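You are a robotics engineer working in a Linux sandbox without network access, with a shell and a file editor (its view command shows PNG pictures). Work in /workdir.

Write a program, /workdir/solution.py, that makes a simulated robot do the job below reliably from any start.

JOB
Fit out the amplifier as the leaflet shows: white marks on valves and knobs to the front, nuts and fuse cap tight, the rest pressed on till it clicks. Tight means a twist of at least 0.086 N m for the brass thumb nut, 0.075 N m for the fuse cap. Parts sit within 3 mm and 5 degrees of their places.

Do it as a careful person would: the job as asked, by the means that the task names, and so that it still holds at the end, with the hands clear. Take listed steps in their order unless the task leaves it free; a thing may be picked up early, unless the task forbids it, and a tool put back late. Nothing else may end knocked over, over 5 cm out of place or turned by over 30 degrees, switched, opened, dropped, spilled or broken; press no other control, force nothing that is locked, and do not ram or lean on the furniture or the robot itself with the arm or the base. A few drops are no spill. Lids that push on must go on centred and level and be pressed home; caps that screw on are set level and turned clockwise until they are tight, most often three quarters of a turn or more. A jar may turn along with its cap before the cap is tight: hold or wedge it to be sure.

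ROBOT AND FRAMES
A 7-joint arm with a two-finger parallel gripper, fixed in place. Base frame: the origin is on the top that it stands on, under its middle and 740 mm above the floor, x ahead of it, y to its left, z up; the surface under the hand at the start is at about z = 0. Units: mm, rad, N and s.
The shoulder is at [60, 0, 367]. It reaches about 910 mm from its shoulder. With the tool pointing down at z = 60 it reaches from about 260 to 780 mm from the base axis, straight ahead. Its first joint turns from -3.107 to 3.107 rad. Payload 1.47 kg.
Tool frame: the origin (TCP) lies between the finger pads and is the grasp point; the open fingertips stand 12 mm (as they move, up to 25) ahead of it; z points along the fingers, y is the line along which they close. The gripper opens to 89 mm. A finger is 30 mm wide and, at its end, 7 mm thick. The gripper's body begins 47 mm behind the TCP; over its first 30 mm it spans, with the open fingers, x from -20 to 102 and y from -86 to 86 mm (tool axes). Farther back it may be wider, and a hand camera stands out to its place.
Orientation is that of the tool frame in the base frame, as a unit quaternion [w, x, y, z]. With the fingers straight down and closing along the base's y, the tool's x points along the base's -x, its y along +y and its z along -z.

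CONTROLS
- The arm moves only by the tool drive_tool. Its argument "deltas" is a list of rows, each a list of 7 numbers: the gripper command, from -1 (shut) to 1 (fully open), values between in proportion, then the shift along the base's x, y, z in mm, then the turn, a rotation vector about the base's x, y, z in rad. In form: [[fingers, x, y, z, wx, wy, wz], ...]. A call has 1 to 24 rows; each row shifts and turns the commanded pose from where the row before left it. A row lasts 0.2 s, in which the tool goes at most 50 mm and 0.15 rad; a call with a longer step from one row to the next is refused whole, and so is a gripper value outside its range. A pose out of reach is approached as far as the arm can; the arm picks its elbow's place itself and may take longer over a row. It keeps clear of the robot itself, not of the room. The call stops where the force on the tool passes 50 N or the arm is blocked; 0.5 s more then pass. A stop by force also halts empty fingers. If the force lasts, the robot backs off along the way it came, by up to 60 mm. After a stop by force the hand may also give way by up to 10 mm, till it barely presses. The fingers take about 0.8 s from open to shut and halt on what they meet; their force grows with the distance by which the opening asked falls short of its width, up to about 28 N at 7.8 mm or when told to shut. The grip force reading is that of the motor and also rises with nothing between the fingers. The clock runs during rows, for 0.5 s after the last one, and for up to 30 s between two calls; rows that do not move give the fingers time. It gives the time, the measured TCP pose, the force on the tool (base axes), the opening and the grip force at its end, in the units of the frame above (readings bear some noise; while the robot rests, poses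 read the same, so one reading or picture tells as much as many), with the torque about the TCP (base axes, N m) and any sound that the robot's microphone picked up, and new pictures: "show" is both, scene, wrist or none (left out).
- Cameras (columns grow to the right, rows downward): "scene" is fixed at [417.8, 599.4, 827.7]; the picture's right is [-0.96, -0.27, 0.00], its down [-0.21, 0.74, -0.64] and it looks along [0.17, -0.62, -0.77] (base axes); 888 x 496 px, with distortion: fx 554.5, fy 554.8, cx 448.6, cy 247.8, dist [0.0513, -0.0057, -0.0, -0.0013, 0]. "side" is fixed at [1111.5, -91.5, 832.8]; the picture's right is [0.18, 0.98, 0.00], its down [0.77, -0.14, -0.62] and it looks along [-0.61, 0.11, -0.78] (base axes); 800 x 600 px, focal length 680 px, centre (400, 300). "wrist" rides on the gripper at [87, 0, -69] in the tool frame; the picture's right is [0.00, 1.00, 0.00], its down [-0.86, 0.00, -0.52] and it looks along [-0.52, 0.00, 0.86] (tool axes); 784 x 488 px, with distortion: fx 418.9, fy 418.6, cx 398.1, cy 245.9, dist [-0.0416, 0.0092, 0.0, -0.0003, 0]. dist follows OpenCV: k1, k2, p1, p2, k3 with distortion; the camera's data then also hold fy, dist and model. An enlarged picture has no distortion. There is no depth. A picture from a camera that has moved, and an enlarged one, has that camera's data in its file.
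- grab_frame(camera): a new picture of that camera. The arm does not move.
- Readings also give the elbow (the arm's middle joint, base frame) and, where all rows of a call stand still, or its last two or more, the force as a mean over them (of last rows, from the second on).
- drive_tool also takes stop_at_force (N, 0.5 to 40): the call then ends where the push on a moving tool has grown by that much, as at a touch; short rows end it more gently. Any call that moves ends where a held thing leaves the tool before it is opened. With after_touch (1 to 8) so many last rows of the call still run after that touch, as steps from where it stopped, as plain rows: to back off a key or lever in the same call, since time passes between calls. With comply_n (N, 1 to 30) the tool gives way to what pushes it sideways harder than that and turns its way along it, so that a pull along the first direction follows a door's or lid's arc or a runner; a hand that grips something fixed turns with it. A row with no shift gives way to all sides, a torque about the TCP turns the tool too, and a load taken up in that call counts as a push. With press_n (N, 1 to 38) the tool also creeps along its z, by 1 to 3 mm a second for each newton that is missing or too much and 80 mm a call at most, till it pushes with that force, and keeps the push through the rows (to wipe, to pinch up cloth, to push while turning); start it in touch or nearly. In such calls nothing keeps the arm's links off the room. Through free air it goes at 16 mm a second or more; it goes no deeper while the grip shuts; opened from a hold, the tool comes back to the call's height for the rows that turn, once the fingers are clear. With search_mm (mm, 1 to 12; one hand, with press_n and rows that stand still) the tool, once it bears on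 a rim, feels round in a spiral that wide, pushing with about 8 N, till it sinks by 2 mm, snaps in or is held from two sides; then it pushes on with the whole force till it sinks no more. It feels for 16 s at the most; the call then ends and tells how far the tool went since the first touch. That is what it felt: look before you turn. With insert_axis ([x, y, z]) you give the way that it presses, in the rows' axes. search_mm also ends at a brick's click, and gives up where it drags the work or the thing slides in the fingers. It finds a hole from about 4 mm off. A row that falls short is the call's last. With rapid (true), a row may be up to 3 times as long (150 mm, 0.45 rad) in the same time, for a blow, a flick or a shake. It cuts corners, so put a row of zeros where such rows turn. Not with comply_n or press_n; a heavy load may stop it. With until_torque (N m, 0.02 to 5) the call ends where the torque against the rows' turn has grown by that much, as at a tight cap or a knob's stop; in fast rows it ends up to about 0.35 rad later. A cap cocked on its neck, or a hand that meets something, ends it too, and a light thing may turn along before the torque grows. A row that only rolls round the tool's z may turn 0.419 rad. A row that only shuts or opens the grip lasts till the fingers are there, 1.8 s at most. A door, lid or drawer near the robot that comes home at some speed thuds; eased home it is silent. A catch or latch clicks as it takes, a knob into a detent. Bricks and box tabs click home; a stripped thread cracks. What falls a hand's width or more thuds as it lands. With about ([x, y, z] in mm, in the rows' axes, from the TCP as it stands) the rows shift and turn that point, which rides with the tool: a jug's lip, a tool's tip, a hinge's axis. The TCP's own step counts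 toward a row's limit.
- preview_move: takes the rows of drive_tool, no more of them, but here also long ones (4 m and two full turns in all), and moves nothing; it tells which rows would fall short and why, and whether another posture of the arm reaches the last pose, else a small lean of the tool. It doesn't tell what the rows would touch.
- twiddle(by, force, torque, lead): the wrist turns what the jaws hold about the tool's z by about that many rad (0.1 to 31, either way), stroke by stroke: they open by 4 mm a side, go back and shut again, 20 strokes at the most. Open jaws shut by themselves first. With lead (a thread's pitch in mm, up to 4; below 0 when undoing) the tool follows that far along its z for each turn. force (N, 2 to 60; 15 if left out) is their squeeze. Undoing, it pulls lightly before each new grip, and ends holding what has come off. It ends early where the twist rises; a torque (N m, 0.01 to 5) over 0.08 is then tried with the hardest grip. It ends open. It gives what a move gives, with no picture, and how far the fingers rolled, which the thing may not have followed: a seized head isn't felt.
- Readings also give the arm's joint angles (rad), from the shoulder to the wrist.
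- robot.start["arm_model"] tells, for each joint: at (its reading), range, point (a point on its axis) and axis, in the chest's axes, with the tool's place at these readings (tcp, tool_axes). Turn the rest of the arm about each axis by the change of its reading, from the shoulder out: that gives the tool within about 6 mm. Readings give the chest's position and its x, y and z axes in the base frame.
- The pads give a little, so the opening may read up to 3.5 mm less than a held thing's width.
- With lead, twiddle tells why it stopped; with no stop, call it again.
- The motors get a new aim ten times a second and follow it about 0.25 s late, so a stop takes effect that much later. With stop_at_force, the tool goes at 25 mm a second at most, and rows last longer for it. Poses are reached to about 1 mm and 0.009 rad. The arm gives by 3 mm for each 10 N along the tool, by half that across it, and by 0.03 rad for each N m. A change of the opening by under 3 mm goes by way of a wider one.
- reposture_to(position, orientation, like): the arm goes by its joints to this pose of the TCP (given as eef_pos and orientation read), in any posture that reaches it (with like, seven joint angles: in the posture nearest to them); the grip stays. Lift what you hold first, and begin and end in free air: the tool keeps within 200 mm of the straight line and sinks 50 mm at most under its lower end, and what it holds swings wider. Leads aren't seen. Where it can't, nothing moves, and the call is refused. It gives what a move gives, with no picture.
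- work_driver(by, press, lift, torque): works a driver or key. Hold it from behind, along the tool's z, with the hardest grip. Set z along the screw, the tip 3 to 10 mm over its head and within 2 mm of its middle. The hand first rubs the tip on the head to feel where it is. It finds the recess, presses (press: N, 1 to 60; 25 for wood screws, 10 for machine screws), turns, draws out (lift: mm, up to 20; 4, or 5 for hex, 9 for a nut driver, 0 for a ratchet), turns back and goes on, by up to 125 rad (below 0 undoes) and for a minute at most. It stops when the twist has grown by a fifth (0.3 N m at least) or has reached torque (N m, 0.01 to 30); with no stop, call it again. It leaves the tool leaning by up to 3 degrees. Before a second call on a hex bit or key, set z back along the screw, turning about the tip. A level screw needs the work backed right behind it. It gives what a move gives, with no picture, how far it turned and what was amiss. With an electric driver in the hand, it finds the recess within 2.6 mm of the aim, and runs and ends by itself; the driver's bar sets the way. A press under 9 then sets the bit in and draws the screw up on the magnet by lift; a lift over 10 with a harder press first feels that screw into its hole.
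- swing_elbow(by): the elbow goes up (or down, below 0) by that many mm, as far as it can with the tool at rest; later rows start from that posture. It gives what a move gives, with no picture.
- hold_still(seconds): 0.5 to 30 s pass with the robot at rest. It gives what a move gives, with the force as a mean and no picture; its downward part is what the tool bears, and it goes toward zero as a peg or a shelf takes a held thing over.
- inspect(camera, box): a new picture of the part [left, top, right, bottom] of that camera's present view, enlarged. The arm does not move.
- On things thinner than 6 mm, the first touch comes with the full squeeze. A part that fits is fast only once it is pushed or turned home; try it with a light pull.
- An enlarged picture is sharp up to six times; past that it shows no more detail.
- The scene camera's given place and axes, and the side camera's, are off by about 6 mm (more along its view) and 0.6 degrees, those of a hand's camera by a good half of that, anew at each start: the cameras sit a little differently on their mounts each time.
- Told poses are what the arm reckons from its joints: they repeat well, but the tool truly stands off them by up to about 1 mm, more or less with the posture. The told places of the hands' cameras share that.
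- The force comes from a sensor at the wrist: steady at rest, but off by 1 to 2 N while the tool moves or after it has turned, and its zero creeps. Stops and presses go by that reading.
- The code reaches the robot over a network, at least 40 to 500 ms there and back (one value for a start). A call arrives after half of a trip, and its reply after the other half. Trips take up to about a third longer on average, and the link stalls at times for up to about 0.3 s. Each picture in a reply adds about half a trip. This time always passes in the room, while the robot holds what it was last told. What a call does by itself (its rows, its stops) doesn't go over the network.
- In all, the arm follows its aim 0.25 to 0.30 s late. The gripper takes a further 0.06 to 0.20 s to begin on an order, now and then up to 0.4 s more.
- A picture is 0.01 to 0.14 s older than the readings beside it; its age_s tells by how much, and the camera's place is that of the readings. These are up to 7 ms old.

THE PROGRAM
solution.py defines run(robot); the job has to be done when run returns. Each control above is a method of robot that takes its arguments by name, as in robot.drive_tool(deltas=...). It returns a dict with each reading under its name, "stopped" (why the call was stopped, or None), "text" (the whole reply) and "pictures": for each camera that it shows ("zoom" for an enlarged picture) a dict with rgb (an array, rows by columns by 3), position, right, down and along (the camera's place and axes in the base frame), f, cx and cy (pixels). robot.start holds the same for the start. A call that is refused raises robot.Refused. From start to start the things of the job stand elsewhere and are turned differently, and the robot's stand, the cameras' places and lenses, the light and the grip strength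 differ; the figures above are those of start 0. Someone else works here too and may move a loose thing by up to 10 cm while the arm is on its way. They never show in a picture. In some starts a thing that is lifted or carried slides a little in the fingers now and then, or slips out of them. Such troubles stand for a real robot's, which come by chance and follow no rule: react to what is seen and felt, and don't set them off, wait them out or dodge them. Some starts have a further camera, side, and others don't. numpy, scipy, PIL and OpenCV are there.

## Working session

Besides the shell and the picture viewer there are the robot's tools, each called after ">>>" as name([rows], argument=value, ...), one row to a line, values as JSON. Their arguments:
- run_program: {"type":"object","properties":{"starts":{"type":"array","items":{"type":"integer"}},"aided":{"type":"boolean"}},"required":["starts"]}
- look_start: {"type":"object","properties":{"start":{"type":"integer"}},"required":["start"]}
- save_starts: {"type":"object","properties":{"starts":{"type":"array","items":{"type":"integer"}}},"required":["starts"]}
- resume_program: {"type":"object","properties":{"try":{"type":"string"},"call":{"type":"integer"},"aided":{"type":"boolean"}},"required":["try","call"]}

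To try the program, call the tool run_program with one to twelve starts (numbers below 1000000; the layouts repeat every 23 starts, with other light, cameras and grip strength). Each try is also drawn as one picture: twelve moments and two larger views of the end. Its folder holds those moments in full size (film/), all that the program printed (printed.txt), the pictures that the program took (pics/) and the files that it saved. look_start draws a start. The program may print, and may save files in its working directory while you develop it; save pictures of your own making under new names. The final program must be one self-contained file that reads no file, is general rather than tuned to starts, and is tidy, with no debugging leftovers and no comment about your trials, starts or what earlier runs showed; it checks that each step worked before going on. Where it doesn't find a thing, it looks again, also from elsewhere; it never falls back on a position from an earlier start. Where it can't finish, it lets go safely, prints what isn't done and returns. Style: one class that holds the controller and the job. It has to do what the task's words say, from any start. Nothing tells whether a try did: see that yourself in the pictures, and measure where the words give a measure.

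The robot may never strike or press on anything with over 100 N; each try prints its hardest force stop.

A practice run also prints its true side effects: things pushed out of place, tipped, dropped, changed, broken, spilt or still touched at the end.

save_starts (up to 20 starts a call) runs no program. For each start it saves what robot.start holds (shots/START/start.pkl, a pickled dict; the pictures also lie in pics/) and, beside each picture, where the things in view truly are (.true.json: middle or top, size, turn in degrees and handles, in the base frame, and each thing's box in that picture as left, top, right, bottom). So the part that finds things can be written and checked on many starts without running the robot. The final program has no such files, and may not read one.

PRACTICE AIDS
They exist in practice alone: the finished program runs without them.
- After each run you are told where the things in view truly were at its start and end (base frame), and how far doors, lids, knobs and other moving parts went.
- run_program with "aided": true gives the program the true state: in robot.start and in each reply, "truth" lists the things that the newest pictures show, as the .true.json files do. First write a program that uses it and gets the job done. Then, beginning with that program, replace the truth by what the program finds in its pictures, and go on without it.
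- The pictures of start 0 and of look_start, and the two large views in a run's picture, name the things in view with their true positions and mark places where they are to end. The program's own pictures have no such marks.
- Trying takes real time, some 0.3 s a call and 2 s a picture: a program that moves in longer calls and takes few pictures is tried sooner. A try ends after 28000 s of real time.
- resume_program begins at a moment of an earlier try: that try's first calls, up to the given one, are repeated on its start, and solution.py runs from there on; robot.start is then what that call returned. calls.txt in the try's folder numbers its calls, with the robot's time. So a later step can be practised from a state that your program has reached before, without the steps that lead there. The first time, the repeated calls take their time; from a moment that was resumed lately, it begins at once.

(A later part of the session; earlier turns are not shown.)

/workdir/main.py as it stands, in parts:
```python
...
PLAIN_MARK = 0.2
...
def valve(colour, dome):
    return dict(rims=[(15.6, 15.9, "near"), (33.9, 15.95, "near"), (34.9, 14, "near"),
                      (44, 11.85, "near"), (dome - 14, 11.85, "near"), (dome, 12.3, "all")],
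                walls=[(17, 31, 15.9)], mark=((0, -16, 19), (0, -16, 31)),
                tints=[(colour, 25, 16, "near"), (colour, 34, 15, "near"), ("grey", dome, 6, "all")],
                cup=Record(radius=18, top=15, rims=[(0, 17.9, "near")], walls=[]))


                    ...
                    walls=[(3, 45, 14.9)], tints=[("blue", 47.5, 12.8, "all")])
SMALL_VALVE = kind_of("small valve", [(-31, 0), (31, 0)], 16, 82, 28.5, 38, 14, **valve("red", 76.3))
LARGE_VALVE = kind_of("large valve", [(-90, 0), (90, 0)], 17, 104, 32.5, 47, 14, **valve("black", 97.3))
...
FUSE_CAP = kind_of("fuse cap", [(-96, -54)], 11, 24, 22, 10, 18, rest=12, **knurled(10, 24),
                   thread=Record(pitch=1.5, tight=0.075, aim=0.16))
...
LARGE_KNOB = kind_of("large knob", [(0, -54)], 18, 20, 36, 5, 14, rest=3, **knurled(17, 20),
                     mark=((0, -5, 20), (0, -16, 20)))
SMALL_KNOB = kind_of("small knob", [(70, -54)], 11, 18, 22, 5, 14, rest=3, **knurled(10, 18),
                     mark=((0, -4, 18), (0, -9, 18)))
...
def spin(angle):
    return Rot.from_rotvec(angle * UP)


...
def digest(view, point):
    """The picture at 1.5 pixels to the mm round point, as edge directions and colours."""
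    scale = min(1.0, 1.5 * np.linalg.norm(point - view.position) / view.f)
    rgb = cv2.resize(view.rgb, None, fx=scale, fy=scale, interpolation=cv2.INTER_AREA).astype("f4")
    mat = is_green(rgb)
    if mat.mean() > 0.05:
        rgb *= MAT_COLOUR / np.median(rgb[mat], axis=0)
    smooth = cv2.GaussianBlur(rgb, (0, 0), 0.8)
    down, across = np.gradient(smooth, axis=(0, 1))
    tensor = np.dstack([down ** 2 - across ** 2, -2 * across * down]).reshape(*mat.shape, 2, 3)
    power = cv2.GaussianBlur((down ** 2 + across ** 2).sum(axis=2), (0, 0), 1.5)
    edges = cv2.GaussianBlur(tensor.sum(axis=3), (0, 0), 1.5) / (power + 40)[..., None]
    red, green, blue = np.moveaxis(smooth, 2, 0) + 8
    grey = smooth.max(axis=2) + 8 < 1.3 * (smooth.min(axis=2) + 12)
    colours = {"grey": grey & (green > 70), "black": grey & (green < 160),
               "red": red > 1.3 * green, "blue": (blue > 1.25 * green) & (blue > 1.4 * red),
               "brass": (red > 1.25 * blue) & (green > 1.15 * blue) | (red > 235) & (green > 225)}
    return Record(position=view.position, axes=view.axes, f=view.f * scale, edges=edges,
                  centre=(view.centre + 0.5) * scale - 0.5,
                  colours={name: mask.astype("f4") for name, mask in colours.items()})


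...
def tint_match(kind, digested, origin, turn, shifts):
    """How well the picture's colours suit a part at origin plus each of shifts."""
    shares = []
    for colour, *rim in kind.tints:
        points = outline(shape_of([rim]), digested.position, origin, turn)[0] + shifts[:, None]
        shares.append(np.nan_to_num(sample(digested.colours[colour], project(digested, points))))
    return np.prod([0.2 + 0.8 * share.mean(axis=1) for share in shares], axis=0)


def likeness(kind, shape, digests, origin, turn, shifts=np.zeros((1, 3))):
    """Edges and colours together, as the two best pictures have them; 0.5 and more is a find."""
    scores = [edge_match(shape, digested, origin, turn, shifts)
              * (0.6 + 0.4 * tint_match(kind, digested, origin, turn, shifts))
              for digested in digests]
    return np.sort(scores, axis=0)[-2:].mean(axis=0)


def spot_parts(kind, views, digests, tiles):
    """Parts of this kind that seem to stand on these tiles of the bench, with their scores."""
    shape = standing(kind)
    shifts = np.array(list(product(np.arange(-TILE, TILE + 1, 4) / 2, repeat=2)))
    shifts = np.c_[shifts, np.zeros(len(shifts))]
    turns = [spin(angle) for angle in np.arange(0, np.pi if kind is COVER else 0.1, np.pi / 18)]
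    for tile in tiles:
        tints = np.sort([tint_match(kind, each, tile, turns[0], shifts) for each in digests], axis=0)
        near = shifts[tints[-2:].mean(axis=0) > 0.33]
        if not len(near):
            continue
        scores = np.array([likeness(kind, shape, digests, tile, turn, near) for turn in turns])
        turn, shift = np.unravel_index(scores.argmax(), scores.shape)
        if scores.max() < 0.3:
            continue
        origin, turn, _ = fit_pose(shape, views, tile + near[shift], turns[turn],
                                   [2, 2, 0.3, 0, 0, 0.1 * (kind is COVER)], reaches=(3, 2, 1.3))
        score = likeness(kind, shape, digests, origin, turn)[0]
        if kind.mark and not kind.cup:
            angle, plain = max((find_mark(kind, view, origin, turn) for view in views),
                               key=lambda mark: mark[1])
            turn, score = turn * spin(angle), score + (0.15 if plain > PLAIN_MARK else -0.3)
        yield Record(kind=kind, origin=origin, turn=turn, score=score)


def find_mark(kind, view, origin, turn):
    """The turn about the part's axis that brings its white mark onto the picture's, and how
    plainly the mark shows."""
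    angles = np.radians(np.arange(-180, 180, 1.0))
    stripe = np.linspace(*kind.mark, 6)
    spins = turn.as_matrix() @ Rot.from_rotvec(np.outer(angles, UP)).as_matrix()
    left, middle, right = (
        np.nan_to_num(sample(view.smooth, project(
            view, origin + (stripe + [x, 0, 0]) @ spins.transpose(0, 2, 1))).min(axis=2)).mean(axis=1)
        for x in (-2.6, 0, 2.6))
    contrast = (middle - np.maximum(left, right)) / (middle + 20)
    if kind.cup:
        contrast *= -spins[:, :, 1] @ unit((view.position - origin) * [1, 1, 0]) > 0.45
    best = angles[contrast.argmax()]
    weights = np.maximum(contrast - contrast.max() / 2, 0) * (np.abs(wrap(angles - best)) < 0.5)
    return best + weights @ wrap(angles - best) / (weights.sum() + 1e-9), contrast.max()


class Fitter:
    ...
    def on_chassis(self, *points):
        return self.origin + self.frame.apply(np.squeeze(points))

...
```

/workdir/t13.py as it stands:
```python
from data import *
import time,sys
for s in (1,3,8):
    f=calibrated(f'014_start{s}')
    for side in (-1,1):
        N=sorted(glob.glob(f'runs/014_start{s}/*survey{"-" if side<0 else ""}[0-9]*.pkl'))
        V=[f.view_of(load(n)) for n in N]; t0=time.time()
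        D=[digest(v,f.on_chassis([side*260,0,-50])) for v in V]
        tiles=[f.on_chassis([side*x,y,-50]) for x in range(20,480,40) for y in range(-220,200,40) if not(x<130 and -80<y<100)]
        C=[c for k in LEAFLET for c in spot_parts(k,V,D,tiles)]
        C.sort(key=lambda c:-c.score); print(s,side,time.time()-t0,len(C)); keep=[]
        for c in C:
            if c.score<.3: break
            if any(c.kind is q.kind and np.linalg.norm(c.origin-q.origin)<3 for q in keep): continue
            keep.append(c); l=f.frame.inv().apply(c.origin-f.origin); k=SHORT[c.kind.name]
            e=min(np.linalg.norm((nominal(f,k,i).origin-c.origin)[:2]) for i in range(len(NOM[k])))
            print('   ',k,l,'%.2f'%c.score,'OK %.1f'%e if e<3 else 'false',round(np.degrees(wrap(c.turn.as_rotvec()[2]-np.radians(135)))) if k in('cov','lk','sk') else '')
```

View /workdir/view/a.png

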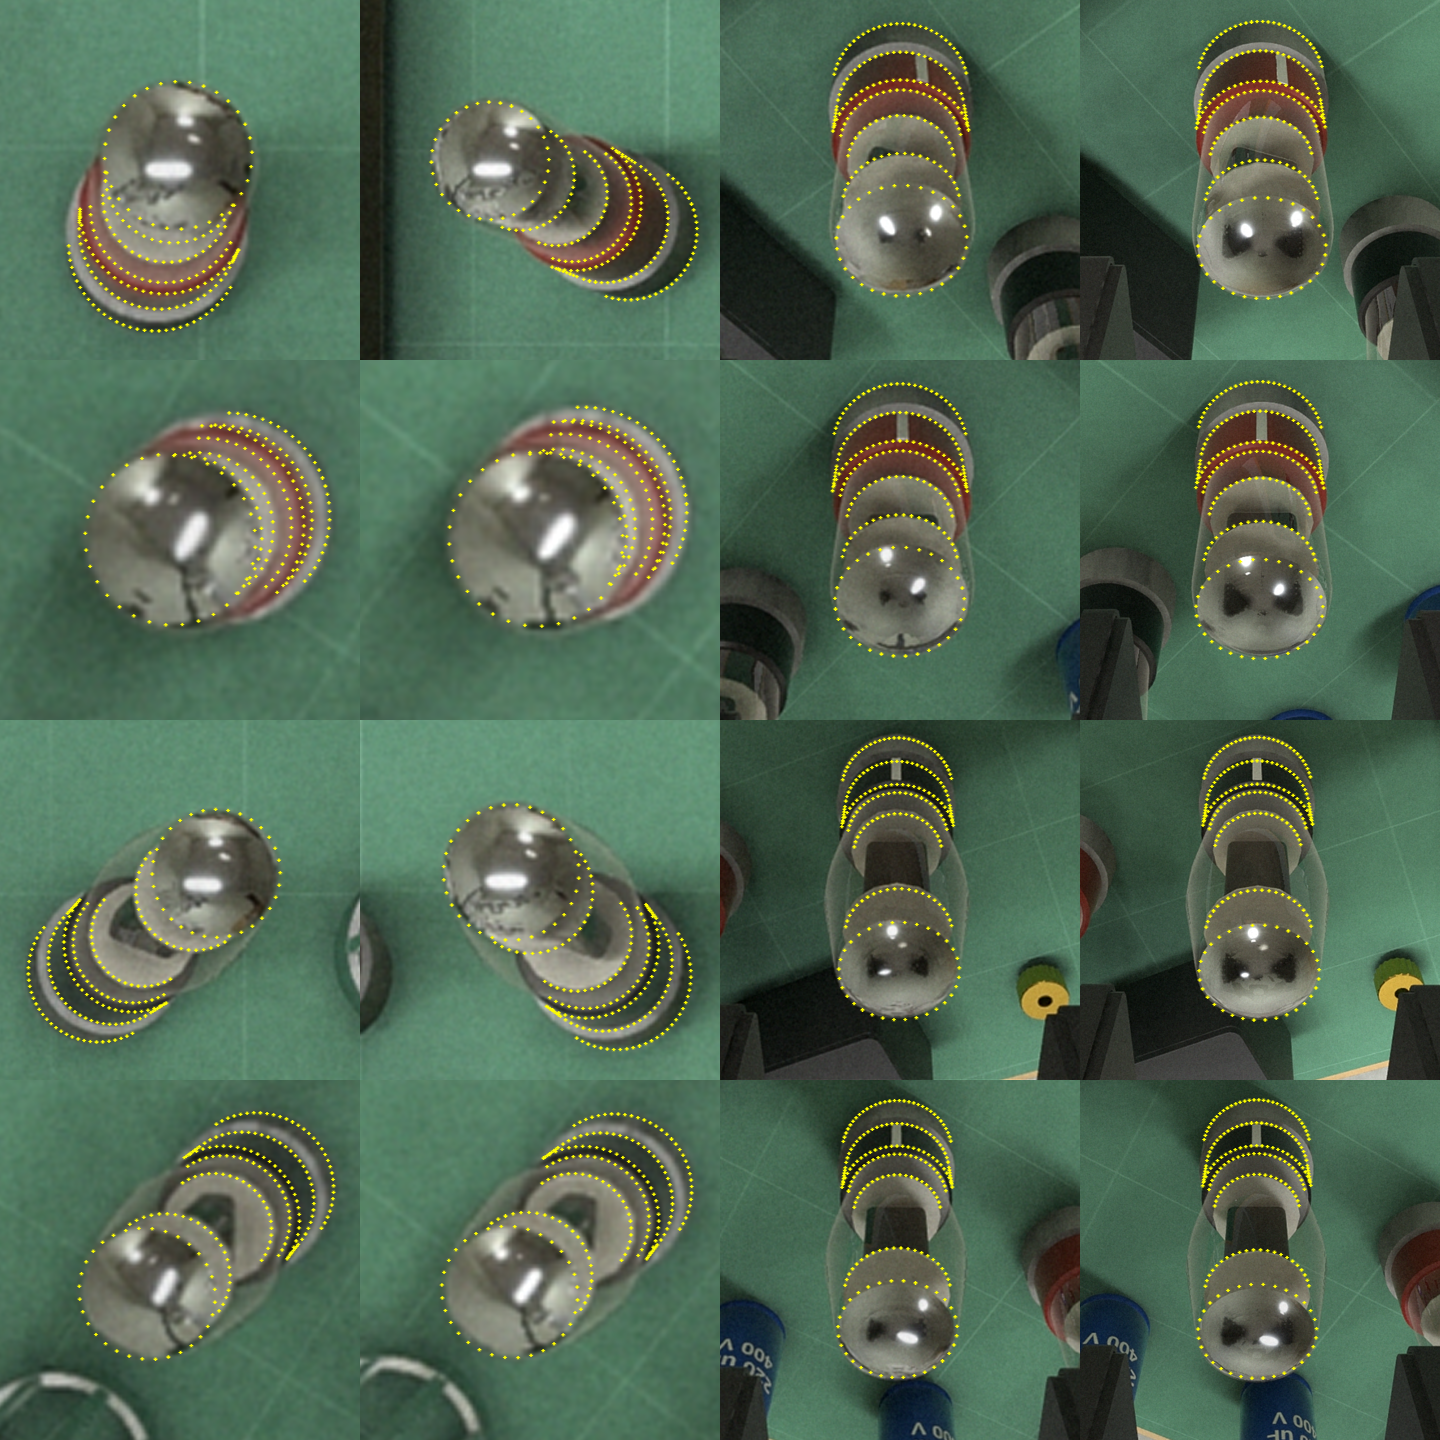

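```bash
cd /workdir && python3 - <<'E'
s=open('main.py').read()
s=s.replace('tints=[(colour, 25, 16, "near"), (colour, 34, 15, "near"), ("grey", dome, 6, "all")]','tints=[(colour, 34, 15, "near"), ("grey", dome, 6, "all")]')
s=s.replace('valve("red", 76.3)','valve("maroon", 76.3)')
s=s.replace('''"red": red > 1.3 * green, "blue": (blue > 1.25 * green) & (blue > 1.4 * red),
               "brass": (red > 1.25 * blue) & (green > 1.15 * blue) | (red > 235) & (green > 225)}''','''"red": red > 1.5 * green, "maroon": red > 1.13 * green,
               "blue": (blue > 1.25 * green) & (blue > 1.4 * red),
               "brass": (red > green) & (green > 0.67 * red) & (green > 1.1 * blue) | (red > 215)
               & (green > 215)}''')
s=s.replace("np.prod([0.2 + 0.8 * share.mean(axis=1) for share in shares], axis=0)","np.prod([share.mean(axis=1) for share in shares], axis=0)")
s=s.replace("(0.6 + 0.4 * tint_match","(0.5 + 0.5 * tint_match")
s=s.replace('''        if kind.mark and not kind.cup:
            angle, plain = max((find_mark(kind, view, origin, turn) for view in views),
                               key=lambda mark: mark[1])
            turn, score = turn * spin(angle), score + (0.15 if plain > PLAIN_MARK else -0.3)
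''','''        if kind in (LARGE_KNOB, SMALL_KNOB, FUSE_CAP):
            marks = [find_mark(kind, view, origin, turn) for view in views]
            angle, plain = sorted(marks, key=lambda mark: mark[1])[-2]
            if (plain > PLAIN_MARK) != (kind is not FUSE_CAP):
                continue
            turn = turn * spin(angle)
''')
s=s.replace("    stripe = np.linspace(*kind.mark, 6)\n","""    stripe = np.linspace(*(kind.mark or ((0, -4, kind.height), (0, -9, kind.height))), 6)\n""")
s=s.replace("> 0.33]","> 0.3]")
open('main.py','w').write(s)
s=open('t13.py').read()
s=s.replace("tiles=[f.on_chassis([side*x,y,-50]) for x in range(20,480,40) for y in range(-220,200,40) if not(x<130 and -80<y<100)]","""T=np.array([[x,y,-50] for x in range(-520,521,40) for y in range(-520,521,40)]); X,Y,_=f.frame.inv().apply(T).T
        tiles=f.origin+T[(side*X>0)&(side*X<470)&(abs(Y+15)<200)&((abs(X)>115)|(abs(Y-8)>80))]""").replace("c.score<.3","c.score<.42")
open('t13.py','w').write(s)
E
python3 t13.py
```

```text
res [0.3  0.34 0.37 0.37]
1 -1 2.8442223072052 33
    nut [-284.89   87.65  -50.4 ] 0.88 OK 0.4 
    nut [-339.9    87.67  -50.44] 0.85 OK 0.3 
    fc [-254.95 -107.17  -50.65] 0.84 OK 0.2 
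    lv [-261.93   -2.22  -50.67] 0.79 OK 0.2 
    le [-319.91 -107.14  -50.54] 0.79 OK 0.2 
    gu [-344.89   -7.19  -50.32] 0.75 OK 0.2 
    cov [-199.91   82.94  -50.5 ] 0.74 OK 0.1 3
    sv [-189.97   -2.27  -50.5 ] 0.73 OK 0.3 
    fu [-189.97 -107.11  -50.47] 0.67 OK 0.1 
    fu [-340.24   87.21  -50.05] 0.57 false 
    lv [-258.92   -4.55  -49.64] 0.56 false 
    fu [-285.48   87.39  -49.85] 0.54 false 
    nut [-281.71   86.62  -50.11] 0.44 false 
    lv [-189.21    0.08  -50.28] 0.43 false 
1 1 4.296412706375122 30
    cap [199.57  87.79 -50.02] 0.79 OK 0.5 
    cap [274.31  87.69 -49.68] 0.78 OK 0.8 
    lk [ 199.98 -106.94  -50.27] 0.78 OK 0.1 39
    lv [261.74  -2.04 -50.19] 0.77 OK 0.3 
    sv [190.05  -2.04 -50.1 ] 0.77 OK 0.1 
    sk [ 274.72 -106.88  -50.17] 0.71 OK 0.3 -25
    lv [254.92  -1.58 -50.05] 0.58 false 
    lv [187.54  -2.52 -50.06] 0.57 false 
    fu [202.97  97.18 -49.98] 0.53 false 
    fc [270.05  -5.03 -49.97] 0.50 false 
    lv [193.01  -3.62 -50.  ] 0.46 false 
    fu [288.58  96.27 -50.  ] 0.45 false 
    fc [123.56 188.11 -50.03] 0.45 false 
    cov [109.46 183.18 -49.94] 0.44 false -6
    sk [191.51  -9.6  -50.  ] 0.44 false 15
    nut [198.6   97.91 -49.98] 0.43 false 
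res [0.22 0.24 0.24 0.29]
3 -1 2.6582443714141846 32
    nut [-284.68   87.94  -50.6 ] 0.88 OK 0.3 
    nut [-339.77   87.88  -50.75] 0.85 OK 0.3 
    fc [-254.94 -107.14  -50.69] 0.83 OK 0.2 
    le [-319.85 -107.05  -50.53] 0.78 OK 0.2 
    lv [-261.83   -2.05  -51.13] 0.77 OK 0.2 
    cov [-199.88   83.05  -50.6 ] 0.73 OK 0.1 3
    gu [-344.91   -7.18  -50.79] 0.73 OK 0.2 
    sv [-189.9    -2.28  -50.73] 0.73 OK 0.3 
    fu [-189.96 -107.09  -50.65] 0.63 OK 0.1 
    lv [-259.18   -4.51  -50.1 ] 0.57 false 
    fu [-340.49   87.76  -49.94] 0.56 false 
    fu [-285.38   87.63  -49.96] 0.53 false 
    nut [-283.2    85.32  -50.03] 0.49 false 
3 1 3.9408915042877197 26
    cap [199.51  88.31 -50.03] 0.79 OK 0.6 
    cap [274.2   88.18 -49.53] 0.78 OK 0.8 
    lk [ 199.74 -106.3   -50.23] 0.77 OK 0.7 40
    sv [189.86  -1.51 -50.09] 0.77 OK 0.5 
    lv [261.62  -1.5  -50.17] 0.77 OK 0.6 
    sk [ 274.46 -106.3   -50.11] 0.70 OK 0.9 -25
    lv [187.41  -2.03 -50.04] 0.62 false 
    lv [255.72  -1.77 -50.07] 0.58 false 
    fu [203.02  97.49 -49.97] 0.55 false 
    nut [202.5   97.06 -49.99] 0.54 false 
    fc [267.69  -3.81 -50.02] 0.53 false 
    fu [288.83  95.78 -49.99] 0.43 false 
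res [0.22 0.22 0.23 0.31]
8 -1 2.6566827297210693 32
    nut [-284.65   88.08  -50.3 ] 0.88 OK 0.4 
    nut [-339.61   88.13  -50.41] 0.86 OK 0.4 
    fc [-254.88 -106.56  -50.87] 0.84 OK 0.5 
    le [-319.74 -106.49  -50.84] 0.79 OK 0.6 
    lv [-261.84   -1.81  -50.85] 0.79 OK 0.3 
    cov [-199.78   83.25  -50.46] 0.75 OK 0.3 3
    gu [-344.75   -6.77  -50.67] 0.73 OK 0.3 
    sv [-189.97   -1.8   -50.32] 0.73 OK 0.2 
    fu [-189.97 -106.49  -50.54] 0.65 OK 0.5 
    lv [-258.86   -3.87  -49.65] 0.58 false 
    fu [-339.95   88.18  -50.28] 0.57 false 
    fu [-285.     87.66  -49.83] 0.51 false 
    lv [-189.2     0.37  -50.37] 0.44 false 
    nut [-281.75   86.86  -50.1 ] 0.44 false 
8 1 4.235608816146851 34
    cap [199.91  87.84 -49.96] 0.80 OK 0.2 
    cap [274.71  87.81 -49.48] 0.78 OK 0.4 
    lk [ 200.25 -106.87  -50.11] 0.78 OK 0.3 41
    sv [190.4   -2.01 -50.17] 0.76 OK 0.4 
    lv [262.05  -2.04 -50.06] 0.76 OK 0.1 
    sk [ 275.09 -106.88  -50.  ] 0.70 OK 0.2 -25
    lv [255.66  -2.02 -50.19] 0.57 false 
    lv [187.92  -2.46 -49.95] 0.56 false 
    fc [269.21  -4.76 -49.94] 0.53 false 
    fc [204.86  93.04 -49.93] 0.52 false 
    cov [108.34 191.85 -50.03] 0.49 false 6
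    lv [193.51  -3.66 -50.07] 0.44 false 
    fu [200.79  98.63 -49.97] 0.44 false 
```

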